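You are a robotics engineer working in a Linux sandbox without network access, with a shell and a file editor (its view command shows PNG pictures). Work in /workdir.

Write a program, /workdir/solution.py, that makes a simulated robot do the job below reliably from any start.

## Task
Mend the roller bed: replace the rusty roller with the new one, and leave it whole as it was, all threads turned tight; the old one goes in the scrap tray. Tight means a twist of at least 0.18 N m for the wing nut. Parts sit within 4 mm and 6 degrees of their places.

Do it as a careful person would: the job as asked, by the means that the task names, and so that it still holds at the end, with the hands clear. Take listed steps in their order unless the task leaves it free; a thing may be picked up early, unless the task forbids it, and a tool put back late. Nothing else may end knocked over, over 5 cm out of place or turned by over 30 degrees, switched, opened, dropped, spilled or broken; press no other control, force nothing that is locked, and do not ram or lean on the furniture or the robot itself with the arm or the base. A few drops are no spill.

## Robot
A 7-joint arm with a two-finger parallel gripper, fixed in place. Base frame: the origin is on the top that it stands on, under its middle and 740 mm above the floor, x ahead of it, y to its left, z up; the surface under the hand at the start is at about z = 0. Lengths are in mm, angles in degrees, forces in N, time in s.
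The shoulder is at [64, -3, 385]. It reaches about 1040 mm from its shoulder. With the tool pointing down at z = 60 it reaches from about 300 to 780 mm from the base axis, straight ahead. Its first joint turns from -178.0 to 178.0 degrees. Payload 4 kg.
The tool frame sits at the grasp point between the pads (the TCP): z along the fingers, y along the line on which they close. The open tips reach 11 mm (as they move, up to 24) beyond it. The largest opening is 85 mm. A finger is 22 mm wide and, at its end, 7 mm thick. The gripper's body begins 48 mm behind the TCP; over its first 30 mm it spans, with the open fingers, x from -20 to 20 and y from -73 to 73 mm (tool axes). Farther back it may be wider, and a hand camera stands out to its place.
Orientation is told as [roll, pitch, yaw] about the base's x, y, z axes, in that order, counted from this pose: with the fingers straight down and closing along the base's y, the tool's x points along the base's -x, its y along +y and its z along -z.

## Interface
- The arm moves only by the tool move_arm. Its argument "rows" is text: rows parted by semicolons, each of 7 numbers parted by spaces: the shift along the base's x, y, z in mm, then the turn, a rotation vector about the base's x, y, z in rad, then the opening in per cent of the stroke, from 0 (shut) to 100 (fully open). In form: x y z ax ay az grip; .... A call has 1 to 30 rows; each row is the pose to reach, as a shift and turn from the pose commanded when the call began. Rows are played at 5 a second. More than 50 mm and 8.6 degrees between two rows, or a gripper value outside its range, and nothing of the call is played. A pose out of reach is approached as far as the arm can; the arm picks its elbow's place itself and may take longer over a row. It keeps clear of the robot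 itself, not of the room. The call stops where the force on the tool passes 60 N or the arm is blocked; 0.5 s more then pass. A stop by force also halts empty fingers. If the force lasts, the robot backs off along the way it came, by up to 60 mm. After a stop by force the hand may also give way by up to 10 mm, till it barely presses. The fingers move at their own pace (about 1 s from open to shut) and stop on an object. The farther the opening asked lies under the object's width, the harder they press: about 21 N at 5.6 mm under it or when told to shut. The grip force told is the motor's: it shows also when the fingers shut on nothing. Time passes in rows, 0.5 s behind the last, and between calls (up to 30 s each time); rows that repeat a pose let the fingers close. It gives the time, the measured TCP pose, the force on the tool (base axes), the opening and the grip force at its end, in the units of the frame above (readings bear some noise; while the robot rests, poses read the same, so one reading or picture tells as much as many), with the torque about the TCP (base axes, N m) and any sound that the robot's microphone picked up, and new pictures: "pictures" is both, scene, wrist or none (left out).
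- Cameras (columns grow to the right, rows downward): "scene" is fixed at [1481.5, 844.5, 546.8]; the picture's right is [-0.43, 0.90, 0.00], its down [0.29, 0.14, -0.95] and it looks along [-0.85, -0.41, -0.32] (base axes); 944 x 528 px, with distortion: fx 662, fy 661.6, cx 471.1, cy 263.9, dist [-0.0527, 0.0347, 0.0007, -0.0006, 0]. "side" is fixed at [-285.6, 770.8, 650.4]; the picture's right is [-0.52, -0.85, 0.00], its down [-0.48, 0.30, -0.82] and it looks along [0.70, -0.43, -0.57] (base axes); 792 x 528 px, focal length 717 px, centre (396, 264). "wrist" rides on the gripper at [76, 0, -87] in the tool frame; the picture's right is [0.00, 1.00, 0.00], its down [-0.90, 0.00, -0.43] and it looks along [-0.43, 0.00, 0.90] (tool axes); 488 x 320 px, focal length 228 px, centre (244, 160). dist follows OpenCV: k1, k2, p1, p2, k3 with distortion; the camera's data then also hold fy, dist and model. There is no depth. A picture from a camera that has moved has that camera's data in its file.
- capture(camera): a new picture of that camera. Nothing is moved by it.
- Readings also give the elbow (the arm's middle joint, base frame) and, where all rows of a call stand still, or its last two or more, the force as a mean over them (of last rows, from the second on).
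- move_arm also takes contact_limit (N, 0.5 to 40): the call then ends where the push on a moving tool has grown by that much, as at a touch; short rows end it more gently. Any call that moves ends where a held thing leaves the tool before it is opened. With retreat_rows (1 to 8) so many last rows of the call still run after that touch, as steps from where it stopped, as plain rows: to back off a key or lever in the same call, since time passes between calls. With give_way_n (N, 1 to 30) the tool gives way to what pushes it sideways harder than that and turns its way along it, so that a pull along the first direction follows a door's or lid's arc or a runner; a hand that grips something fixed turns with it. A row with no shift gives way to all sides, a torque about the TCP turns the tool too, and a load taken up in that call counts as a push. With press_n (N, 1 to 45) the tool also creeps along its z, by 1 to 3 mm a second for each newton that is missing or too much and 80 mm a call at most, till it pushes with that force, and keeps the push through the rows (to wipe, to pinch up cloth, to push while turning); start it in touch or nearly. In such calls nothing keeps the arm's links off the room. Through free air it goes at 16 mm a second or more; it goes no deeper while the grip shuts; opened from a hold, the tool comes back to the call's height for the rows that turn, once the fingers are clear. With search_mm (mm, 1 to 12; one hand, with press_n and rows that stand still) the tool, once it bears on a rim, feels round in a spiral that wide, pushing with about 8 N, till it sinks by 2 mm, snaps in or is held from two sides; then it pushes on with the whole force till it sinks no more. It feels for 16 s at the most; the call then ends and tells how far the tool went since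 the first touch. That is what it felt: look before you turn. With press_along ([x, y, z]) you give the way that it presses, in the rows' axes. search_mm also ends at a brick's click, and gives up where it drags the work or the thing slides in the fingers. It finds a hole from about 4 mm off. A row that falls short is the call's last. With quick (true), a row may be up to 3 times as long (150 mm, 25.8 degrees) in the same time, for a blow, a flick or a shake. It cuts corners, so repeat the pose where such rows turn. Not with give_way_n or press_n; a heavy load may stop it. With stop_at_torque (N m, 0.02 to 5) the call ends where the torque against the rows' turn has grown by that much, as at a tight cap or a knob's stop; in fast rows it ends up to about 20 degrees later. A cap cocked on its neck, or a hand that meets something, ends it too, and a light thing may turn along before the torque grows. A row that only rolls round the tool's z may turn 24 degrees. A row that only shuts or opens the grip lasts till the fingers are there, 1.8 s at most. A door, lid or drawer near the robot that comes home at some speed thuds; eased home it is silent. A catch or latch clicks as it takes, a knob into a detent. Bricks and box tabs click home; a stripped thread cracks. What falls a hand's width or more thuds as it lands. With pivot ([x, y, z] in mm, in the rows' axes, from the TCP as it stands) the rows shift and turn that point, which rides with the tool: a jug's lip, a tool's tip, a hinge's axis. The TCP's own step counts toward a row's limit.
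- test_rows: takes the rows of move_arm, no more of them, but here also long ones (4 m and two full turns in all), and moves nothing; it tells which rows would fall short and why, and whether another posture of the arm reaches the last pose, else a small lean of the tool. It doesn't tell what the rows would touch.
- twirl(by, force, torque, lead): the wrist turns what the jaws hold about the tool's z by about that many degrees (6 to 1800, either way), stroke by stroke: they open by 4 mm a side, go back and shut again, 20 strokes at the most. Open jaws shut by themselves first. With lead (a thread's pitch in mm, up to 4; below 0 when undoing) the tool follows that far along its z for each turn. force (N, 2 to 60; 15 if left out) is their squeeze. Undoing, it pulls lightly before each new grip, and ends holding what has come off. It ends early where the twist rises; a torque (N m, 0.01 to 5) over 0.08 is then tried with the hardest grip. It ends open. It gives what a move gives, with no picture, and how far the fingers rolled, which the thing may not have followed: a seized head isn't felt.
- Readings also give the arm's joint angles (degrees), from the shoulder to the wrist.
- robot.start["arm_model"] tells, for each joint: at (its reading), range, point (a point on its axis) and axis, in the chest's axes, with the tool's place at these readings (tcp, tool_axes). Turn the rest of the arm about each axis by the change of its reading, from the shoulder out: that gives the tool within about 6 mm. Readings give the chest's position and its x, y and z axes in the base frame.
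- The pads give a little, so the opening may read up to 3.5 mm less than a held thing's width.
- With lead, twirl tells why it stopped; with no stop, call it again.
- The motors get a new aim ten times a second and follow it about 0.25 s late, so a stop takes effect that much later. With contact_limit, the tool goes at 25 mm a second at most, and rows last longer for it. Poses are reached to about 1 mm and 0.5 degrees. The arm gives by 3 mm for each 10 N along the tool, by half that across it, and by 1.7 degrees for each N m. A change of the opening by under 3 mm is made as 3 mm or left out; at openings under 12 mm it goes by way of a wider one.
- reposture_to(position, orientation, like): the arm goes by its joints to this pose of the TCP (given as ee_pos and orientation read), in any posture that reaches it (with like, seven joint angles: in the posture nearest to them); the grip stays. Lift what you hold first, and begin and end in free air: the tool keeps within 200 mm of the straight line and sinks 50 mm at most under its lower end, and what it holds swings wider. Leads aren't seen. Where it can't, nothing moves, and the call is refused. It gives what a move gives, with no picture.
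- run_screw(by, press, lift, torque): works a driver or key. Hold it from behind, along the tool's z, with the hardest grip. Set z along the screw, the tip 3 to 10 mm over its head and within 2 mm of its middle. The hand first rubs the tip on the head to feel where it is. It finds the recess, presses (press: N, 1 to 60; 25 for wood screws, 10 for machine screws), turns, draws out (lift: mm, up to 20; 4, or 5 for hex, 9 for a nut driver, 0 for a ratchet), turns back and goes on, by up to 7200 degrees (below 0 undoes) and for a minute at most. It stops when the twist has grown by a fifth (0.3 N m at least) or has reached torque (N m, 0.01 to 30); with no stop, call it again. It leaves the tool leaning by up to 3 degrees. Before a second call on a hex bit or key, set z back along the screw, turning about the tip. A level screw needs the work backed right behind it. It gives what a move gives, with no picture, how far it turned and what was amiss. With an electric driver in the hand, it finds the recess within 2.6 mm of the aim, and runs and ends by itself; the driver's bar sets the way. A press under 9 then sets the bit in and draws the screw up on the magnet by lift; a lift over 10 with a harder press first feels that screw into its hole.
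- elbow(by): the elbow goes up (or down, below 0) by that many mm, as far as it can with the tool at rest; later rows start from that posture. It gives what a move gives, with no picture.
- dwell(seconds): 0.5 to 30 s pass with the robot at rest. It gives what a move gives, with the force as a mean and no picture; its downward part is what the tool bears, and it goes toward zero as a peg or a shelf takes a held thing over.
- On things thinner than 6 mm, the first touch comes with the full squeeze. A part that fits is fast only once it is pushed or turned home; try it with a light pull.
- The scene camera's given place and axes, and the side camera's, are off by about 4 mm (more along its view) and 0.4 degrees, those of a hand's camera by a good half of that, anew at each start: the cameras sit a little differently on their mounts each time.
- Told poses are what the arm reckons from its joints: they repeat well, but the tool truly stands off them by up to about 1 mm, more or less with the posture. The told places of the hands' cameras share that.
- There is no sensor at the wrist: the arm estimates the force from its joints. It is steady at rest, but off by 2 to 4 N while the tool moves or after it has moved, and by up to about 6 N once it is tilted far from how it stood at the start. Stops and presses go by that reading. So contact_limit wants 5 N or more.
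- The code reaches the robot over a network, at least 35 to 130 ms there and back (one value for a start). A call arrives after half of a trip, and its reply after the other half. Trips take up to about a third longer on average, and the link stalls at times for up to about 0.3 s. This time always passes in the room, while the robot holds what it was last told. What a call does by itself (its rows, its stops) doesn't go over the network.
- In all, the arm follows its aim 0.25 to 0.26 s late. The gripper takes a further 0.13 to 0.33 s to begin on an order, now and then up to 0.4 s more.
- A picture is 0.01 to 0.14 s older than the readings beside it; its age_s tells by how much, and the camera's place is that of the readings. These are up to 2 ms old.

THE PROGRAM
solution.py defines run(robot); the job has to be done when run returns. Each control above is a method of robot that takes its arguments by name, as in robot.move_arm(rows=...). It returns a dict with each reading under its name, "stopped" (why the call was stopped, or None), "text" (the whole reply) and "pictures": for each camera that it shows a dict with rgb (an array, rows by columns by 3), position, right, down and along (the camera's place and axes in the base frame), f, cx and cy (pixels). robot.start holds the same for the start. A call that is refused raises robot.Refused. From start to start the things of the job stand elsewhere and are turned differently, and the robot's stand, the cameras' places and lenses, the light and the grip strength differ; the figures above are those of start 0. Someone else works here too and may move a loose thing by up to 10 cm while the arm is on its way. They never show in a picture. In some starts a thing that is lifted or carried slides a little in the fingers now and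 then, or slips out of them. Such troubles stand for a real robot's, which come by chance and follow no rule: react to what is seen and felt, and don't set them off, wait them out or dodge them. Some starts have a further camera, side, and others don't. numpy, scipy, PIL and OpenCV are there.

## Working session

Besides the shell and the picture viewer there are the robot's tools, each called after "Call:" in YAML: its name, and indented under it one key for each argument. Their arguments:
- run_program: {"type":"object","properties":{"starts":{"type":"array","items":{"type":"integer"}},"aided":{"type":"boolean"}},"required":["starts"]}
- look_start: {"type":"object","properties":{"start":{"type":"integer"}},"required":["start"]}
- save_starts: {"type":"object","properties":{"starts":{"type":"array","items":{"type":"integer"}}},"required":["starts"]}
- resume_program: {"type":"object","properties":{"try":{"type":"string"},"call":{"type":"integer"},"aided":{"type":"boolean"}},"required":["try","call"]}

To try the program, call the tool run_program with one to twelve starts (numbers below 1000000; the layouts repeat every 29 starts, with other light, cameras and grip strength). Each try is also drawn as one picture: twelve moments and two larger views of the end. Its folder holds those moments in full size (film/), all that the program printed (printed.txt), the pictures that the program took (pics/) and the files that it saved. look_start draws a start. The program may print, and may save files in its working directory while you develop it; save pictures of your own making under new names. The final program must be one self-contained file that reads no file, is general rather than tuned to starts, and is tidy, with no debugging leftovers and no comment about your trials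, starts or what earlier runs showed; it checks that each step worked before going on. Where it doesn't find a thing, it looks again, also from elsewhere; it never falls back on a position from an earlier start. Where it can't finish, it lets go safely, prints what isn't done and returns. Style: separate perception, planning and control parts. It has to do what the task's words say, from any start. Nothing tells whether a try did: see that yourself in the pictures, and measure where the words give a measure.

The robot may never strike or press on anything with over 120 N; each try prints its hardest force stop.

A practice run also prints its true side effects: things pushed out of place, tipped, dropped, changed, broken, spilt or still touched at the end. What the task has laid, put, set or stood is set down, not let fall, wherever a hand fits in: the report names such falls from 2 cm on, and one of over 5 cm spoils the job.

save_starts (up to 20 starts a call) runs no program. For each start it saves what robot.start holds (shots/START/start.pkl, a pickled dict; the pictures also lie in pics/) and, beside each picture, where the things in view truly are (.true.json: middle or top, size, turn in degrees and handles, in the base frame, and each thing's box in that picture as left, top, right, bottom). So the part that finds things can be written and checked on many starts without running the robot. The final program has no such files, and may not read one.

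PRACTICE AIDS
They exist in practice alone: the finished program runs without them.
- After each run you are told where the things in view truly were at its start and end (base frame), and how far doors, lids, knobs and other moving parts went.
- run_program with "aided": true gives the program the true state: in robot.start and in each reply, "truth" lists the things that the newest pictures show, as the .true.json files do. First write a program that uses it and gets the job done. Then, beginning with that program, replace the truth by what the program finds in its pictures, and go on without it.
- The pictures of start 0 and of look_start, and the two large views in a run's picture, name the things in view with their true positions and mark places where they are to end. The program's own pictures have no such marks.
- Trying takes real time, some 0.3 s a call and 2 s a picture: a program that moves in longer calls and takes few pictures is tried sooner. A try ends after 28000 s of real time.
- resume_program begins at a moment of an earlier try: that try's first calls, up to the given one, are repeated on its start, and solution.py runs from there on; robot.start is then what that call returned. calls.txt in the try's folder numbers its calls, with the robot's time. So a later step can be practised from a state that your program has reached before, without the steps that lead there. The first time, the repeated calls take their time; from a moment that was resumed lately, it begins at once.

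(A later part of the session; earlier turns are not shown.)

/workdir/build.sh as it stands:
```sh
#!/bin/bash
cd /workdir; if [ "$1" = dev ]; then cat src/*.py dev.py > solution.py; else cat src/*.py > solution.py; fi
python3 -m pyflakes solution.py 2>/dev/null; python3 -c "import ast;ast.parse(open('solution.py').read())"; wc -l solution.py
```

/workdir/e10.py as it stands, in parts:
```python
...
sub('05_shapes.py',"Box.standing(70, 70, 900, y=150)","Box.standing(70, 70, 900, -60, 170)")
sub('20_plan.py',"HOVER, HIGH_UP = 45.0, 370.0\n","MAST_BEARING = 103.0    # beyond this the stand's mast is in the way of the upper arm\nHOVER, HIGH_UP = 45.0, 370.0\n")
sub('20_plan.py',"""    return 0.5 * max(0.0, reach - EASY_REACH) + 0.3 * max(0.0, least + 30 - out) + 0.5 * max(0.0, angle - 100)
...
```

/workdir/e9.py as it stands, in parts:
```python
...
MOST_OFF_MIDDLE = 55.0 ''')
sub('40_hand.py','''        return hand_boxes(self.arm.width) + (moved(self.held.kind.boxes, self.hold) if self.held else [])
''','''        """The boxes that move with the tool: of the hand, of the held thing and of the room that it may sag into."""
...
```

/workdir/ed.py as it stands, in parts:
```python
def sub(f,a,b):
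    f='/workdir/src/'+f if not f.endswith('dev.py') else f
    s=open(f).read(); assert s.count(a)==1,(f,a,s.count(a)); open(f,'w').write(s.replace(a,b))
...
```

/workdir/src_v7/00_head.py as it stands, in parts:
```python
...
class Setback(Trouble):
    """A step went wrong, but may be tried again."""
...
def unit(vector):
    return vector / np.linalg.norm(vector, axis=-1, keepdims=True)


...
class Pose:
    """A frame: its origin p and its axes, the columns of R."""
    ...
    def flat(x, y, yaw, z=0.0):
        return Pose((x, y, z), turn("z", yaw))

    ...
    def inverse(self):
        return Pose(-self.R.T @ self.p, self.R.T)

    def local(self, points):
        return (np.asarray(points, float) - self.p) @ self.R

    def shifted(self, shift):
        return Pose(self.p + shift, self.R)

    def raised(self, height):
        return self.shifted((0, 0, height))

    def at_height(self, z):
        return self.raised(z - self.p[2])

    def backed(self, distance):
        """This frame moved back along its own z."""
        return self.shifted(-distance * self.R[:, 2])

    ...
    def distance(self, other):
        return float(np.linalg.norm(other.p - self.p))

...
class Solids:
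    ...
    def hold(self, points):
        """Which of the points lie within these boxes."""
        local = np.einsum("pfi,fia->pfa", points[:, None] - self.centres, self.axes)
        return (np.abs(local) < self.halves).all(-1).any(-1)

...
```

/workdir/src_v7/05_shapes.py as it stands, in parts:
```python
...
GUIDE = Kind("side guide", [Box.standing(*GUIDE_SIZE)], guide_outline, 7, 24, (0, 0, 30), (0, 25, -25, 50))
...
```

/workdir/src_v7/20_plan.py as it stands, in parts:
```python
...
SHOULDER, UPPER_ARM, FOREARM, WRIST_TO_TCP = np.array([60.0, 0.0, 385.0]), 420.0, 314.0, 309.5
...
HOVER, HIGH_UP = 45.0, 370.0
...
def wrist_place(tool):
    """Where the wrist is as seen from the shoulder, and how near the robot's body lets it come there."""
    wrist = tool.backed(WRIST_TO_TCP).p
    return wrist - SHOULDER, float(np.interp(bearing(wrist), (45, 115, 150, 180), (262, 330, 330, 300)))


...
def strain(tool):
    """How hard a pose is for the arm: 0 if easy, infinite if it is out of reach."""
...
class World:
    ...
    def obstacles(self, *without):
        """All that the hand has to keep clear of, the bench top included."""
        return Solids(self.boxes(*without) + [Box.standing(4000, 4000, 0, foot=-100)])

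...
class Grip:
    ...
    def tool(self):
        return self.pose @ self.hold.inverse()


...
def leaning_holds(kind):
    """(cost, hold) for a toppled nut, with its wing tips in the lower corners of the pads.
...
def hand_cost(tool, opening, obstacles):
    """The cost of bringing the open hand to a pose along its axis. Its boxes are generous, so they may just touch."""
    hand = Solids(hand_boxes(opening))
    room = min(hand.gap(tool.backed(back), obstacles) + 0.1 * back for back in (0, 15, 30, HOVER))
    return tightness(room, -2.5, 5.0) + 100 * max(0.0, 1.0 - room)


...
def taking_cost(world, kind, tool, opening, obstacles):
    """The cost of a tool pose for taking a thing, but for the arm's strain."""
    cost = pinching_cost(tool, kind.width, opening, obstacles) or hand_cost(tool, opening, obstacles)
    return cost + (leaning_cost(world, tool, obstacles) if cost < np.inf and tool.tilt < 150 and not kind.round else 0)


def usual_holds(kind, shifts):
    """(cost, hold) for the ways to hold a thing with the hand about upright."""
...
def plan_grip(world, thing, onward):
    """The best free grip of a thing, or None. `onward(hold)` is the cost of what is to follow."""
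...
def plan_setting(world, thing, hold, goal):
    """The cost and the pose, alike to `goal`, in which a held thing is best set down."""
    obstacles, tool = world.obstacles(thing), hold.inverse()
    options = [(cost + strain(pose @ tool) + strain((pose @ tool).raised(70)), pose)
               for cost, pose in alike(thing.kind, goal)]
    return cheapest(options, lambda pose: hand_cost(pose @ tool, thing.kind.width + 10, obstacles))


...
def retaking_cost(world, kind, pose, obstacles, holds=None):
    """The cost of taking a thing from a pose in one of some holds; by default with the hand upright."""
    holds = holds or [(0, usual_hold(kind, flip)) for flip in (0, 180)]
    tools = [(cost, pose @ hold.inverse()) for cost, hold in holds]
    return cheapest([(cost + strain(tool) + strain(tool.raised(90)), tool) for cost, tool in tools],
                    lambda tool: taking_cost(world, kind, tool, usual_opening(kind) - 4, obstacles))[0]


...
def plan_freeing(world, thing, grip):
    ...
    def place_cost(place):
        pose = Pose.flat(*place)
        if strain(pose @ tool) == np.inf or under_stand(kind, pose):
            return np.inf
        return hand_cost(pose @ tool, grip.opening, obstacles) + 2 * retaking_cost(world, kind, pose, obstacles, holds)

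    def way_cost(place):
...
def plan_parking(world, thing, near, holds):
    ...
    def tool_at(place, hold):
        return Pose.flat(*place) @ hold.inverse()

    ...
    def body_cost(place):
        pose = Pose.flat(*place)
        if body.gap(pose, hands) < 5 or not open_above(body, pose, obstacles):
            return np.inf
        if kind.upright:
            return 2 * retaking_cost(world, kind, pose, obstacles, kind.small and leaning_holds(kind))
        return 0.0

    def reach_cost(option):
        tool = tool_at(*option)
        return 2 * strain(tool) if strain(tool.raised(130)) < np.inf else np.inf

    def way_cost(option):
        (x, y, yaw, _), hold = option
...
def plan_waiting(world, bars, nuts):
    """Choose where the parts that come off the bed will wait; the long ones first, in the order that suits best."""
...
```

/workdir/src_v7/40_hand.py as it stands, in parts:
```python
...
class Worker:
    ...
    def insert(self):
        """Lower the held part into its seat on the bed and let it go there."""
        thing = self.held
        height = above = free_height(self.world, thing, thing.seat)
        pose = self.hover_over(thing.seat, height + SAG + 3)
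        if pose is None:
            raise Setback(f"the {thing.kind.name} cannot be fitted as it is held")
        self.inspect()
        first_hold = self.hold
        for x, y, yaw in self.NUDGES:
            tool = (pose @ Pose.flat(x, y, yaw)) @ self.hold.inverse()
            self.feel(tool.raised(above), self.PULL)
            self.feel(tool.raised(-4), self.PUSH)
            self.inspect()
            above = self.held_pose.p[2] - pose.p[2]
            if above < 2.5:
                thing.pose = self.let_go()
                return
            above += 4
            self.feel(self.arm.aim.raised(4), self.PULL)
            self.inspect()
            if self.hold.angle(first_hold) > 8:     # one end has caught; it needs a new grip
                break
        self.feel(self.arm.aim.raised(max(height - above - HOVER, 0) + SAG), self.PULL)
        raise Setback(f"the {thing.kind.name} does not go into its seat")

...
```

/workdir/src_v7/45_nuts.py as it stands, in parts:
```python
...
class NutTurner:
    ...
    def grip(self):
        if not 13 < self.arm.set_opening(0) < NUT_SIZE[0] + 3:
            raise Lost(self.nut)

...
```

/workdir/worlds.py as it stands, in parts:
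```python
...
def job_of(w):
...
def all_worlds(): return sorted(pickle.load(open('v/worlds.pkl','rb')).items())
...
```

```bash
cd /workdir; grep -c "^    ! Setback('the .* cannot be fitted" runs/0[3-6]*/log.txt | grep -v ":0"; ls -d runs/0[4-6]*_start{18,47,76,105,134,163,192,221} 2>/dev/null; cat > t69.py <<'E'
from worlds import *
# how much margin do the planned holds of the bars have at their seats, for the way back?
seen=set(); n=0
for s,w in all_worlds():
    job=job_of(w); W=job.world
    key=tuple(np.round(W.bed.p[:2]/30))+tuple(np.round(job.tray.pose.p[:2]/40))
    if key in seen: continue
    seen.add(key); n+=1
    if n%int(sys.argv[2])!=int(sys.argv[1]): continue
    plan_waiting(W,job.guides+[job.bridge],job.nuts)
    for t in job.guides+[job.bridge]+job.nuts: t.pose=t.parking
    job.rusty.pose=job.tray.pose.at_height(23); job.new.pose=job.new.seat
    out=''
    for t in job.guides+[job.bridge]:
        g=plan_grip(W,t,lambda h:plan_setting(W,t,h,t.seat)[0])
        if g is None: out+=' | NOGRIP'
        else:
            c=[plan_setting(W,t,g.hold.shifted(d),t.seat)[0] for d in ((0,0,0),(0,0,-2),(2,0,0),(-2,0,0))]
            out+=' | r%3.0f tilt%3.0f along%3.0f set %s'%(np.hypot(*(t.pose.p-SHOULDER)[:2]),180-g.tool.tilt,t.pose.local(g.tool.p)[0],np.array(c))
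        t.pose=t.seat
    print('%3d'%s,out,flush=True)
E
nproc; (for i in 0 1 2; do python3 t69.py $i 3 > v/t69_$i.txt 2>&1 & done; wait); cat v/t69_?.txt | sort -n
```

```text
runs/048_start134/log.txt:1
runs/055_start163/log.txt:1
runs/056_start183/log.txt:1
runs/057_start187/log.txt:1
runs/057_start192/log.txt:2
runs/057_start194/log.txt:1
runs/057_start196/log.txt:1
runs/058_start188/log.txt:1
runs/058_start197/log.txt:1
runs/062_start221/log.txt:2
runs/043_start105
runs/048_start134
runs/055_start163
runs/057_start192
runs/058_start192
runs/062_start221
2
  0  | r408 tilt  0 along  0 set [ 12.  12. 120. 120.] | r439 tilt  0 along  0 set [ 12.  12. 120. 120.] | r692 tilt  0 along 16 set [0. 0. 0. 0.]
  1  | r424 tilt  0 along  0 set [ 12.  12. 120. 120.] | r792 tilt 20 along  0 set [ 39. 247.  39.  39.] | r680 tilt  0 along 16 set [0. 0. 0. 0.]
  3  | r376 tilt  0 along  0 set [ 12.  12. 120. 120.] | r332 tilt  0 along  0 set [ 12.  12. 120. 120.] | r512 tilt  0 along-16 set [0. 0. 0. 0.]
  4  | r207 tilt 20 along  0 set [ 39. 247.  39.  39.] | r670 tilt  0 along  0 set [ 12.  12. 120. 120.] | r401 tilt  0 along 16 set [0. 0. 0. 0.]
  6  | r716 tilt  0 along  0 set [ 12.  12. 120. 120.] | r392 tilt  0 along  0 set [ 12.  12. 120. 120.] | r577 tilt  0 along 16 set [0. 0. 0. 0.]
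  7  | r636 tilt  0 along  0 set [ 12.  12. 120. 120.] | r393 tilt  0 along  0 set [ 12.  12. 120. 120.] | r422 tilt  0 along-16 set [0. 0. 0. 0.]
  8  | r599 tilt  0 along  0 set [ 12.  12. 120. 120.] | r572 tilt  0 along  0 set [ 12.  12. 120. 120.] | r704 tilt  0 along-16 set [5. 5. 5. 5.]
  9  | r607 tilt  0 along  0 set [ 12.  12. 120. 120.] | r695 tilt  0 along  0 set [ 12.  12. 120. 120.] | r248 tilt  0 along 16 set [0. 0. 0. 0.]
 10  | r389 tilt  0 along  0 set [ 12.  12. 120. 120.] | r439 tilt  0 along  0 set [ 12.  12. 120. 120.] | r410 tilt  0 along-16 set [0. 0. 0. 0.]
 11  | r661 tilt  0 along  0 set [ 12.  12. 120. 120.] | r711 tilt  0 along  0 set [ 12.  12. 120. 120.] | r366 tilt  0 along 16 set [0. 0. 0. 0.]
 12  | r609 tilt  0 along  0 set [ 12.  12. 120. 120.] | r300 tilt  0 along  0 set [ 12.  12. 120. 120.] | r318 tilt  0 along 16 set [0. 0. 0. 0.]
 13  | r707 tilt  0 along  0 set [ 12.  12. 120. 120.] | r677 tilt  0 along  0 set [ 12.  12. 120. 120.] | r497 tilt  0 along-16 set [3. 3. 3. 3.]
 14  | r547 tilt  0 along  0 set [ 12.  12. 120. 120.] | r678 tilt  0 along  0 set [ 12.  12. 120. 120.] | r351 tilt  0 along-16 set [2. 2. 2. 2.]
 15  | r426 tilt  0 along  0 set [ 12.  12. 120. 120.] | r811 tilt 20 along  0 set [ 39. 247.  39.  39.] | r602 tilt  0 along 16 set [0. 0. 0. 0.]
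 16  | r327 tilt  0 along  0 set [ 12.  12. 120. 120.] | r279 tilt  0 along  0 set [ 12.  12. 120. 120.] | r363 tilt  0 along-16 set [0. 0. 0. 0.]
 17  | r709 tilt  0 along  0 set [ 12.  12. 120. 120.] | r307 tilt  0 along  0 set [ 12.  12. 120. 120.] | r546 tilt  0 along-16 set [0. 0. 0. 0.]
 18  | r705 tilt  0 along  0 set [ 12.  12. 120. 120.] | r384 tilt  0 along  0 set [ 12.  12. 120. 120.] | r547 tilt  0 along-16 set [0. 0. 0. 0.]
 19  | r273 tilt  0 along  0 set [ 12.  12. 120. 120.] | r468 tilt  0 along  0 set [ 12.  12. 120. 120.] | r467 tilt  0 along 16 set [0. 0. 0. 0.]
 21  | r677 tilt  0 along  0 set [ 12.  12. 120. 120.] | r379 tilt  0 along  0 set [ 12.  12. 120. 120.] | r281 tilt  0 along-16 set [0. 0. 0. 0.]
 23  | r467 tilt  0 along  0 set [ 12.  12. 120. 120.] | r617 tilt  0 along  0 set [ 12.  12. 120. 120.] | r714 tilt  0 along 16 set [0. 0. 0. 0.]
 24  | r285 tilt  0 along  0 set [ 12.  12. 120. 120.] | r690 tilt  0 along  0 set [ 12.  12. 120. 120.] | r345 tilt  0 along 16 set [0. 0. 0. 0.]
 25  | r698 tilt  0 along  0 set [ 12.  12. 120. 120.] | r406 tilt  0 along  0 set [ 12.  12. 120. 120.] | r377 tilt  0 along 16 set [0. 0. 0. 0.]
 26  | r687 tilt  0 along  0 set [ 12.  12. 120. 120.] | r713 tilt  0 along  0 set [ 12.  12. 120. 120.] | r348 tilt  0 along 16 set [0. 0. 0. 0.]
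 27  | r681 tilt  0 along  0 set [ 12.  12. 120. 120.] | r769 tilt 20 along  0 set [ 39. 247.  39.  39.] | r360 tilt  0 along 16 set [0. 0. 0. 0.]
 28  | r285 tilt  0 along  0 set [ 12.  12. 120. 120.] | r398 tilt  0 along  0 set [ 12.  12. 120. 120.] | r673 tilt  0 along 16 set [0. 0. 0. 0.]
 31  | r710 tilt  0 along  0 set [ 12.  12. 120. 120.] | r343 tilt  0 along  0 set [ 12.  12. 120. 120.] | r368 tilt  0 along-16 set [0. 0. 0. 0.]
 34  | r637 tilt  0 along  0 set [ 12.  12. 120. 120.] | r407 tilt  0 along  0 set [ 12.  12. 120. 120.] | r309 tilt  0 along 16 set [0. 0. 0. 0.]
 40  | r650 tilt  0 along  0 set [ 12.  12. 120. 120.] | r710 tilt  0 along  0 set [ 12.  12. 120. 120.] | r374 tilt  0 along 16 set [0. 0. 0. 0.]
 46  | r709 tilt  0 along  0 set [ 12.  12. 120. 120.] | r317 tilt  0 along  0 set [ 12.  12. 120. 120.] | r546 tilt  0 along-16 set [0. 0. 0. 0.]
 47  | r705 tilt  0 along  0 set [ 12.  12. 120. 120.] | r384 tilt  0 along  0 set [ 12.  12. 120. 120.] | r547 tilt  0 along-16 set [0. 0. 0. 0.]
 56  | r680 tilt  0 along  0 set [ 12.  12. 120. 120.] | r769 tilt 20 along  0 set [ 39. 247.  39.  39.] | r359 tilt  0 along 16 set [0. 0. 0. 0.]
122  | r717 tilt  0 along  0 set [ 12.  12. 120. 120.] | r391 tilt  0 along  0 set [ 12.  12. 120. 120.] | r578 tilt  0 along 16 set [0. 0. 0. 0.]
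161  | r286 tilt  0 along  0 set [ 12.  12. 120. 120.] | r358 tilt  0 along  0 set [ 12.  12. 120. 120.] | r411 tilt  0 along-16 set [0. 0. 0. 0.]
184  | r389 tilt  0 along  0 set [ 12.  12. 120. 120.] | r440 tilt  0 along  0 set [ 12.  12. 120. 120.] | r410 tilt  0 along-16 set [0. 0. 0. 0.]
214  | r662 tilt  0 along  0 set [ 12.  12. 120. 120.] | r712 tilt  0 along  0 set [ 12.  12. 120. 120.] | r367 tilt  0 along 16 set [0. 0. 0. 0.]
```

```bash
cd /workdir; for r in 043_start105 048_start134 055_start163 057_start192 058_start192 062_start221; do echo $r; grep -E "^    side guide \[" runs/$r/log.txt | cut -c1-100; grep -B8 "^    ! Setback('the .* cannot be fitted" runs/$r/log.txt | grep "> take" | head -2; done; cat > t70.py <<'E'
from worlds import *
W_=dict(all_worlds()); job=job_of(W_[221]); W=job.world
plan_waiting(W,job.guides+[job.bridge],job.nuts)
for t in job.guides+[job.bridge]+job.nuts: t.pose=t.parking; print(t.kind.name,t.pose.p,t.pose.yaw)
job.rusty.pose=job.tray.pose.at_height(23); job.new.pose=job.new.seat
t=job.guides[0]; t.pose=Pose.flat(668.2,-447.5,-149.8)
ob=W.obstacles(t)
for c,h in usual_holds(GUIDE,GUIDE.shifts):
    tool=t.pose@h.inverse(); s=strain(tool)+strain(tool.backed(HOVER))
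    if s<np.inf: print('c%4.0f s%4.0f reach %.0f along%4.0f z%.1f tilt%3.0f yaw%4.0f'%(c,s,np.linalg.norm(wrist_place(tool)[0]),t.pose.local(tool.p)[0],tool.p[2],180-tool.tilt,tool.yaw),'take %.0f set %.0f'%(taking_cost(W,GUIDE,tool,42,ob),plan_setting(W,t,h,t.seat)[0]))
E
python3 t70.py
```

```text
043_start105
048_start134
    side guide [654.5 -52.3  53.6][  0.   0. 135.] -> [443.4  32.5   0. ][   0.     0.  -142.5]
    side guide [ 520.2 -186.7   53.6][  0.   0. 135.] -> [ 675.4 -455.5    0. ][   0.     0.  -157.5
  > take side guide #368
055_start163
    side guide [654.2 -52.5  54.8][  0.    0.  135.1] -> [443.2  32.2   0. ][   0.     0.  -142.4]
    side guide [ 520.2 -187.1   54.8][  0.    0.  135.1] -> [ 659.2 -455.8    0. ][   0.     0.  -14
  > take side guide #305
057_start192
    side guide [653.9 -52.3  54.2][  0.    0.  134.9] -> [442.6  32.7   0. ][   0.     0.  -142.6]
    side guide [ 519.2 -186.3   54.2][  0.    0.  134.9] -> [ 666.6 -447.3    0. ][   0.     0.  -15
  > take side guide #798
  > take side guide #1117
058_start192
    side guide [653.7 -52.3  54.2][  0.   0. 135.] -> [442.5  32.6   0. ][   0.     0.  -142.5]
    side guide [ 519.3 -186.6   54.2][  0.   0. 135.] -> [ 658.5 -455.4    0. ][   0.    0. -150.]
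062_start221
    side guide [654.3 -52.   54. ][  0.    0.  135.1] -> [443.2  32.7   0. ][   0.     0.  -142.4]
    side guide [ 520.1 -186.5   54. ][  0.    0.  135.1] -> [ 667.2 -447.3    0. ][   0.     0.  -14
  > take side guide #297
  > take side guide #318
side guide [ 683. -447.    0.] -157.40000000000003
side guide [443.  33.   0.] -142.4
bridge [ 531. -319.    0.] 127.59999999999995
wing nut [635.  33.   0.] -134.9
wing nut [ 443. -199.    0.] -134.9
c 150 s  24 reach 716 along  25 z30.0 tilt 20 yaw-150 take 0 set inf
c 200 s  24 reach 716 along  25 z32.5 tilt 20 yaw-150 take 0 set inf
c 225 s  30 reach 722 along  50 z30.0 tilt 10 yaw-150 take 0 set inf
c 250 s  17 reach 711 along  50 z30.0 tilt 20 yaw-150 take inf set inf
c 275 s  29 reach 722 along  50 z32.5 tilt 10 yaw-150 take 0 set inf
c 300 s  17 reach 710 along  50 z32.5 tilt 20 yaw-150 take inf set inf
c 150 s  13 reach 716 along  25 z30.0 tilt 20 yaw  30 take 0 set inf
c 200 s  13 reach 716 along  25 z32.5 tilt 20 yaw  30 take 0 set infgrep: runs/043_start105/log.txt: No such file or directory
grep: runs/043_start105/log.txt: No such file or directory
```

```bash
cd /workdir; cat > e11.py <<'E'
from ed import *
sub('20_plan.py',"""        tool = tool_at(*option)
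        return 2 * strain(tool) if strain(tool.raised(130)) < np.inf else np.inf
""","""        tool = tool_at(*option)
        farther = tool.shifted(8 * unit((tool.p - SHOULDER) * (1, 1, 0)))
        return strain(tool) + strain(farther) if strain(tool.raised(130)) < np.inf else np.inf
""")
sub('20_plan.py',"""kind.small and leaning_holds(kind))
        return 0.0
""","""kind.small and leaning_holds(kind))
        return 0.0 if thing.seated else min(300.0, retaking_cost(world, kind, pose, obstacles))
""")
sub('20_plan.py',"""        return hand_cost(pose @ tool, grip.opening, obstacles) + 2 * retaking_cost(world, kind, pose, obstacles, holds)
""","""        return (hand_cost(pose @ tool, grip.opening, obstacles) + 2 * retaking_cost(world, kind, pose, obstacles, holds)
                + 5 * max(0.0, 40 - pose.distance(frame)))
""")
sub('40_hand.py',"""        if pose is None:
            raise Setback(f"the {thing.kind.name} cannot be fitted as it is held")
""","""        if pose is None:
            thing.parking = None
            raise Setback(f"the {thing.kind.name} cannot be fitted as it is held")
""")
E
PYTHONPATH=. python3 e11.py; sed -i 's/    if key in seen: continue/    if key in seen and s not in (221,222,220,134,163): continue/' t69.py; (for i in 0 1; do python3 t69.py $i 2 > v/t69_$i.txt 2>&1 & done; wait); cat v/t69_[01].txt | sort -n | sed -E 's/ set \[ *([0-9inf]+)\.?[^]]*\]/ s\1/g'
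```

```text
  0  | r408 tilt  0 along  0 s12 | r439 tilt  0 along  0 s12 | r692 tilt  0 along 16 s0
  1  | r424 tilt  0 along  0 s12 | r792 tilt 20 along  0 s39 | r680 tilt  0 along 16 s0
  3  | r376 tilt  0 along  0 s12 | r332 tilt  0 along  0 s12 | r512 tilt  0 along-16 s0
  4  | r207 tilt 20 along  0 s39 | r670 tilt  0 along  0 s12 | r401 tilt  0 along 16 s0
  6  | r708 tilt  0 along  0 s12 | r392 tilt  0 along  0 s12 | r577 tilt  0 along 16 s0
  7  | r636 tilt  0 along  0 s12 | r393 tilt  0 along  0 s12 | r422 tilt  0 along-16 s0
  8  | r599 tilt  0 along  0 s12 | r572 tilt  0 along  0 s12 | r699 tilt  0 along-16 s5
  9  | r607 tilt  0 along  0 s12 | r695 tilt  0 along  0 s12 | r248 tilt  0 along 16 s0
 10  | r389 tilt  0 along  0 s12 | r439 tilt  0 along  0 s12 | r410 tilt  0 along-16 s0
 11  | r661 tilt  0 along  0 s12 | r711 tilt  0 along  0 s12 | r366 tilt  0 along 16 s0
 12  | r609 tilt  0 along  0 s12 | r300 tilt  0 along  0 s12 | r318 tilt  0 along 16 s0
 13  | r707 tilt  0 along  0 s12 | r677 tilt  0 along  0 s12 | r497 tilt  0 along-16 s3
 14  | r547 tilt  0 along  0 s12 | r678 tilt  0 along  0 s12 | r351 tilt  0 along-16 s2
 15  | r426 tilt  0 along  0 s12 | r800 tilt 20 along  0 s39 | r602 tilt  0 along 16 s0
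 16  | r327 tilt  0 along  0 s12 | r279 tilt  0 along  0 s12 | r363 tilt  0 along-16 s0
 17  | r709 tilt  0 along  0 s12 | r307 tilt  0 along  0 s12 | r546 tilt  0 along-16 s0
 18  | r705 tilt  0 along  0 s12 | r384 tilt  0 along  0 s12 | r547 tilt  0 along-16 s0
 19  | r273 tilt  0 along  0 s12 | r468 tilt  0 along  0 s12 | r467 tilt  0 along 16 s0
 21  | r677 tilt  0 along  0 s12 | r379 tilt  0 along  0 s12 | r281 tilt  0 along-16 s0
 23  | r467 tilt  0 along  0 s12 | r617 tilt  0 along  0 s12 | r714 tilt  0 along 16 s0
 24  | r285 tilt  0 along  0 s12 | r690 tilt  0 along  0 s12 | r345 tilt  0 along 16 s0
 25  | r363 tilt  0 along  0 s12 | r406 tilt  0 along  0 s12 | r643 tilt  0 along 16 s0
 26  | r687 tilt  0 along  0 s12 | r707 tilt  0 along  0 s12 | r348 tilt  0 along 16 s0
 27  | r681 tilt  0 along  0 s12 | r769 tilt 20 along  0 s39 | r360 tilt  0 along 16 s0
 28  | r285 tilt  0 along  0 s12 | r398 tilt  0 along  0 s12 | r673 tilt  0 along 16 s0
 31  | r710 tilt  0 along  0 s12 | r343 tilt  0 along  0 s12 | r368 tilt  0 along-16 s0
 34  | r637 tilt  0 along  0 s12 | r407 tilt  0 along  0 s12 | r309 tilt  0 along 16 s0
 40  | r650 tilt  0 along  0 s12 | r710 tilt  0 along  0 s12 | r374 tilt  0 along 16 s0
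 46  | r709 tilt  0 along  0 s12 | r317 tilt  0 along  0 s12 | r546 tilt  0 along-16 s0
 47  | r705 tilt  0 along  0 s12 | r384 tilt  0 along  0 s12 | r547 tilt  0 along-16 s0
 56  | r680 tilt  0 along  0 s12 | r769 tilt 20 along  0 s39 | r359 tilt  0 along 16 s0
122  | r709 tilt  0 along  0 s12 | r391 tilt  0 along  0 s12 | r578 tilt  0 along 16 s0
134  | r759 tilt 20 along  0 s39 | r385 tilt  0 along  0 s12 | r569 tilt  0 along-16 s0
161  | r286 tilt  0 along  0 s12 | r358 tilt  0 along  0 s12 | r411 tilt  0 along-16 s0
163  | r558 tilt  0 along  0 s12 | r385 tilt  0 along  0 s12 | r765 tilt 20 along-16 s0
184  | r389 tilt  0 along  0 s12 | r440 tilt  0 along  0 s12 | r410 tilt  0 along-16 s0
214  | r662 tilt  0 along  0 s12 | r712 tilt  0 along  0 s12 | r367 tilt  0 along 16 s0
220  | r710 tilt  0 along  0 s12 | r314 tilt  0 along  0 s12 | r546 tilt  0 along-16 s0
221  | r558 tilt  0 along  0 s12 | r385 tilt  0 along  0 s12 | r764 tilt 20 along-16 s0
222  | r273 tilt  0 along  0 s12 | r467 tilt  0 along  0 s12 | r466 tilt  0 along 16 s0
```

```bash
cd /workdir; ./build.sh; python3 unused.py; awk 'length>120' solution.py | head; grep -n "#" solution.py | grep -v "# ====\|# ----" | cut -c1-170; ./build.sh dev
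```

```text
2435 solution.py
arg nut_outline eye
arg upturned_nut_outline eye
arg rest_outline eye
arg leaflet_outline eye
lines 2436 >120: 0 >130: 0 max 120
42:# Geometry
196:# The shapes of the things. The bed's frame has x along the guides, its origin on the
197:# bench. A part's frame has x along it; its origin is under its middle, a roller's in it.
214:# Seen from the side: the corners (x, z) of the half at x > 0, from the foot up.
385:    grain: float                # the step of a search for it
386:    width: float = 0.0          # between the pads
387:    grip: tuple = (0, 0, 0)     # the TCP's usual place in its frame
388:    shifts: tuple = (0,)        # how far from there it may be taken, along its x
390:    symmetric: bool = True      # the same when turned half round
391:    upright: object = None      # if it lies on its side: the Kind that it is when it stands,
392:    standing: Pose = None       # and the frame of that Kind in its own
489:    missed_at: Pose = None      # the pose in which a close look has failed to show it
490:    tried: tuple = ()           # the tool's poses in which the fingers have failed to take it
502:# Perception: pictures
616:# Perception: finding a shape and fitting its edges
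720:# Perception: the things of the job
723:FAINT, SURE, CLEAR = 0.56, 0.68, 0.85     # qualities of a fit: worth a closer look, enough to go by, beyond doubt
943:# Planning: reach, room and paths
949:FAR_OUT = 730.0         # beyond this the arm brakes badly on its way down
950:MAST_BEARING = 103.0    # beyond this the stand's mast is in the way of the upper arm
952:SAG = 10.0              # how far a long part may slide down in the fingers while it is carried
953:MOST_OFF_MIDDLE = 55.0  # a part that is held farther from its middle swings down in the fingers
1022:SIGHT_LINE = Solids([Box((-3, -3, 15), (3, 3, 115), Pose((0, 0, 12), turn("y", 142)))])     # from pads to camera
1023:FOREARM_ROOM = Solids([Box.standing(170, 170, 100)])                                        # over the wrist
1126:    if held:    # a long part that fell on the bed's outer rail could glance off it and over the bench's edge
1174:# Planning: grips and places
1390:    beside = world.obstacles(thing, *under)     # it may slide off a nut that it has fallen on
1407:    if not can_lift(thing, grip):       # or lengthwise, just so far that its middle comes free
1541:    if kind.small or not kind.upturned:     # the upturned bridge is held so low that a finger has to pass under it
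1564:# Control
1702:# Skills: looking, taking and putting
2020:            if self.hold.angle(first_hold) > 8:     # one end has caught; it needs a new grip
2034:# Skills: the wing nuts
2196:# The job
2303:        if found[LEAFLET]:      # the guide beside it goes first, which leaves the bed's open side to the hand
2325:                    return      # it can wait on its side till it is needed, when there is more room
2526 solution.py
```

Call:
run_program:
  starts: [220,221,250,279,228,257]
  aided: true

```text
start 220: the program ran to its end; ended at 980 s after 543 calls; force stops 0; side effects: none; picture: runs/064_start220/film.png
truly, at the start (base frame, mm): roller middle [330.0, 404.0, 47.0], turned 90.0 degrees; roller middle [330.0, 468.0, 47.0], turned 90.0 degrees; new roller middle [310.0, 267.0, 27.0], turned 90.0 degrees; roller middle [330.0, 596.0, 47.0], turned 90.0 degrees; side guide middle [425.0, 500.0, 68.0], turned 90.0 degrees; side guide middle [235.0, 500.0, 68.0], turned 90.0 degrees; gauge bridge middle [330.0, 500.0, 97.0], turned 90.0 degrees; wing nut middle [425.0, 500.0, 123.0], turned 90.0 degrees; wing nut middle [235.0, 500.0, 123.0], turned 90.0 degrees; rusty roller middle [330.0, 532.0, 47.0], turned 90.0 degrees; bed scrap top [174.0, 823.0, 4.0], turned 86.0 degrees; leaflet middle [-2.0, 454.0, 133.0], turned 93.0 degrees
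truly, at the end (base frame, mm): roller middle [330.0, 404.0, 47.0], turned 90.0 degrees; roller middle [330.0, 468.0, 47.0], turned 90.0 degrees; new roller middle [332.0, 533.0, 47.0], turned 90.0 degrees; roller middle [330.0, 596.0, 47.0], turned 90.0 degrees; side guide middle [425.0, 501.0, 68.0], turned 90.0 degrees; side guide middle [235.0, 500.0, 68.0], turned 90.0 degrees; gauge bridge middle [331.0, 501.0, 97.0], turned 90.0 degrees; wing nut middle [425.0, 500.0, 123.0], turned -98.0 degrees; wing nut middle [235.0, 500.0, 123.0], turned 121.0 degrees; rusty roller middle [175.0, 826.0, 23.0], turned -94.0 degrees; bed scrap top [174.0, 823.0, 4.0], turned 86.0 degrees; leaflet middle [-2.0, 454.0, 133.0], turned 93.0 degrees; scrap tray middle [174.0, 823.0, 20.0], turned 86.0 degrees
The roller bed is mended.
back #541 calls 544 t 980.4

start 221: the program ran to its end; ended at 947 s after 537 calls; force stops 0; side effects: none; picture: runs/064_start221/film.png
truly, at the start (base frame, mm): roller middle [655.0, -188.0, 47.0], turned 135.0 degrees; roller middle [610.0, -143.0, 47.0], turned 135.0 degrees; new roller middle [737.0, -298.0, 27.0], turned 135.0 degrees; roller middle [519.0, -52.0, 47.0], turned 135.0 degrees; side guide middle [654.0, -53.0, 68.0], turned 135.0 degrees; side guide middle [520.0, -187.0, 68.0], turned 135.0 degrees; gauge bridge middle [587.0, -120.0, 97.0], turned 135.0 degrees; wing nut middle [654.0, -53.0, 123.0], turned 135.0 degrees; wing nut middle [520.0, -187.0, 123.0], turned 135.0 degrees; rusty roller middle [564.0, -97.0, 47.0], turned 135.0 degrees; bed scrap top [345.0, 140.0, 4.0], turned 117.0 degrees; scrap tray middle [345.0, 140.0, 20.0], turned 117.0 degrees
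truly, at the end (base frame, mm): roller middle [655.0, -188.0, 47.0], turned 135.0 degrees; roller middle [610.0, -143.0, 47.0], turned 135.0 degrees; new roller middle [566.0, -97.0, 47.0], turned -45.0 degrees; roller middle [519.0, -52.0, 47.0], turned 135.0 degrees; side guide middle [655.0, -52.0, 68.0], turned 135.0 degrees; side guide middle [521.0, -187.0, 68.0], turned 135.0 degrees; gauge bridge middle [587.0, -120.0, 97.0], turned 135.0 degrees; wing nut middle [654.0, -53.0, 123.0], turned -128.0 degrees; wing nut middle [520.0, -187.0, 123.0], turned -4.0 degrees; rusty roller middle [347.0, 138.0, 23.0], turned 117.0 degrees; bed scrap top [345.0, 140.0, 4.0], turned 117.0 degrees; leaflet middle [357.0, -326.0, 133.0], turned 128.0 degrees; scrap tray middle [345.0, 140.0, 20.0], turned 117.0 degrees
The roller bed is mended.
back #535 calls 538 t 946.8

start 250: the program ran to its end; ended at 920 s after 526 calls; force stops 0; side effects: none; picture: runs/064_start250/film.png
truly, at the start (base frame, mm): roller middle [655.0, -188.0, 47.0], turned 135.0 degrees; roller middle [610.0, -143.0, 47.0], turned 135.0 degrees; new roller middle [737.0, -298.0, 27.0], turned 135.0 degrees; roller middle [519.0, -52.0, 47.0], turned 135.0 degrees; side guide middle [654.0, -53.0, 68.0], turned 135.0 degrees; side guide middle [520.0, -187.0, 68.0], turned 135.0 degrees; gauge bridge middle [587.0, -120.0, 97.0], turned 135.0 degrees; wing nut middle [654.0, -53.0, 123.0], turned 135.0 degrees; wing nut middle [520.0, -187.0, 123.0], turned 135.0 degrees; rusty roller middle [564.0, -97.0, 47.0], turned 135.0 degrees; bed scrap top [345.0, 140.0, 4.0], turned 117.0 degrees; leaflet middle [357.0, -326.0, 133.0], turned 128.0 degrees
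truly, at the end (base frame, mm): roller middle [655.0, -188.0, 47.0], turned 135.0 degrees; roller middle [610.0, -143.0, 47.0], turned 135.0 degrees; new roller middle [566.0, -97.0, 47.0], turned -45.0 degrees; roller middle [519.0, -52.0, 47.0], turned 135.0 degrees; side guide middle [655.0, -53.0, 68.0], turned 135.0 degrees; side guide middle [520.0, -187.0, 68.0], turned 135.0 degrees; gauge bridge middle [587.0, -120.0, 97.0], turned 135.0 degrees; wing nut middle [654.0, -53.0, 123.0], turned -142.0 degrees; wing nut middle [520.0, -187.0, 123.0], turned 5.0 degrees; rusty roller middle [346.0, 139.0, 23.0], turned 117.0 degrees; bed scrap top [345.0, 140.0, 4.0], turned 117.0 degrees; leaflet middle [357.0, -326.0, 133.0], turned 128.0 degrees; scrap tray middle [345.0, 140.0, 20.0], turned 117.0 degrees
The roller bed is mended.
back #524 calls 527 t 920.4

start 279: the program ran to its end; ended at 964 s after 554 calls; force stops 0; side effects: none; picture: runs/064_start279/film.png
truly, at the start (base frame, mm): roller middle [655.0, -188.0, 47.0], turned 135.0 degrees; roller middle [610.0, -143.0, 47.0], turned 135.0 degrees; new roller middle [737.0, -298.0, 27.0], turned 135.0 degrees; roller middle [519.0, -52.0, 47.0], turned 135.0 degrees; side guide middle [654.0, -53.0, 68.0], turned 135.0 degrees; side guide middle [520.0, -187.0, 68.0], turned 135.0 degrees; gauge bridge middle [587.0, -120.0, 97.0], turned 135.0 degrees; wing nut middle [654.0, -53.0, 123.0], turned 135.0 degrees; wing nut middle [520.0, -187.0, 123.0], turned 135.0 degrees; rusty roller middle [564.0, -97.0, 47.0], turned 135.0 degrees; bed scrap top [345.0, 140.0, 4.0], turned 117.0 degrees; leaflet middle [357.0, -326.0, 133.0], turned 128.0 degrees
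truly, at the end (base frame, mm): roller middle [655.0, -188.0, 47.0], turned 135.0 degrees; roller middle [610.0, -143.0, 47.0], turned 135.0 degrees; new roller middle [565.0, -97.0, 47.0], turned -45.0 degrees; roller middle [519.0, -52.0, 47.0], turned 135.0 degrees; side guide middle [654.0, -52.0, 68.0], turned 135.0 degrees; side guide middle [521.0, -188.0, 68.0], turned 135.0 degrees; gauge bridge middle [588.0, -120.0, 97.0], turned 135.0 degrees; wing nut middle [654.0, -53.0, 123.0], turned -135.0 degrees; wing nut middle [520.0, -187.0, 123.0], turned 4.0 degrees; rusty roller middle [347.0, 137.0, 23.0], turned 117.0 degrees; bed scrap top [345.0, 140.0, 4.0], turned 117.0 degrees; leaflet middle [357.0, -326.0, 133.0], turned 128.0 degrees; scrap tray middle [345.0, 140.0, 20.0], turned 117.0 degrees
The roller bed is mended.
back #552 calls 555 t 964.2

start 228: the program ran to its end; ended at 934 s after 536 calls; force stops 0; side effects: none; picture: runs/064_start228/film.png
truly, at the start (base frame, mm): roller middle [596.0, 330.0, 47.0], turned 180.0 degrees; roller middle [532.0, 330.0, 47.0], turned 180.0 degrees; new roller middle [733.0, 310.0, 27.0], turned 180.0 degrees; roller middle [404.0, 330.0, 47.0], turned 180.0 degrees; side guide middle [500.0, 425.0, 68.0], turned -180.0 degrees; side guide middle [500.0, 235.0, 68.0], turned -180.0 degrees; gauge bridge middle [500.0, 330.0, 97.0], turned -180.0 degrees; wing nut middle [500.0, 425.0, 123.0], turned -180.0 degrees; wing nut middle [500.0, 235.0, 123.0], turned -180.0 degrees; rusty roller middle [468.0, 330.0, 47.0], turned 180.0 degrees; bed scrap top [148.0, 305.0, 4.0], turned 149.0 degrees; scrap tray middle [148.0, 305.0, 20.0], turned 149.0 degrees; leaflet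 middle [404.0, -4.0, 133.0], turned -172.0 degrees
truly, at the end (base frame, mm): roller middle [596.0, 330.0, 47.0], turned 180.0 degrees; roller middle [532.0, 330.0, 47.0], turned 180.0 degrees; new roller middle [469.0, 331.0, 47.0], turned 180.0 degrees; roller middle [404.0, 330.0, 47.0], turned 180.0 degrees; side guide middle [500.0, 426.0, 68.0], turned -180.0 degrees; side guide middle [501.0, 236.0, 68.0], turned 180.0 degrees; gauge bridge middle [501.0, 330.0, 97.0], turned -180.0 degrees; wing nut middle [500.0, 425.0, 123.0], turned -86.0 degrees; wing nut middle [500.0, 235.0, 123.0], turned -86.0 degrees; rusty roller middle [136.0, 313.0, 23.0], turned 149.0 degrees; bed scrap top [148.0, 305.0, 4.0], turned 149.0 degrees; scrap tray middle [148.0, 305.0, 20.0], turned 149.0 degrees
The roller bed is mended.
DROP bridge is no #210 z184; back #210; locate bridge #212; back #534 calls 537 t 934.1

start 257: the program ran to its end; ended at 958 s after 536 calls; force stops 0; side effects: none; picture: runs/064_start257/film.png
truly, at the start (base frame, mm): roller middle [596.0, 330.0, 47.0], turned 180.0 degrees; roller middle [532.0, 330.0, 47.0], turned 180.0 degrees; new roller middle [733.0, 310.0, 27.0], turned 180.0 degrees; roller middle [404.0, 330.0, 47.0], turned 180.0 degrees; side guide middle [500.0, 425.0, 68.0], turned -180.0 degrees; side guide middle [500.0, 235.0, 68.0], turned -180.0 degrees; gauge bridge middle [500.0, 330.0, 97.0], turned -180.0 degrees; wing nut middle [500.0, 425.0, 123.0], turned -180.0 degrees; wing nut middle [500.0, 235.0, 123.0], turned -180.0 degrees; rusty roller middle [468.0, 330.0, 47.0], turned 180.0 degrees; bed scrap top [148.0, 305.0, 4.0], turned 149.0 degrees; scrap tray middle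 [148.0, 305.0, 20.0], turned 149.0 degrees
truly, at the end (base frame, mm): roller middle [596.0, 330.0, 47.0], turned 180.0 degrees; roller middle [532.0, 330.0, 47.0], turned 180.0 degrees; new roller middle [468.0, 331.0, 47.0], turned -180.0 degrees; roller middle [404.0, 330.0, 47.0], turned 180.0 degrees; side guide middle [501.0, 425.0, 68.0], turned -180.0 degrees; side guide middle [501.0, 236.0, 68.0], turned 180.0 degrees; gauge bridge middle [501.0, 331.0, 97.0], turned 180.0 degrees; wing nut middle [500.0, 425.0, 123.0], turned -67.0 degrees; wing nut middle [500.0, 235.0, 123.0], turned -80.0 degrees; rusty roller middle [139.0, 311.0, 23.0], turned 149.0 degrees; bed scrap top [148.0, 305.0, 4.0], turned 149.0 degrees; scrap tray middle [148.0, 305.0, 20.0], turned 149.0 degrees
The roller bed is mended.
DROP wing nut is  #187 z71; back #187; locate wing nut #189; back #534 calls 537 t 957.9
```

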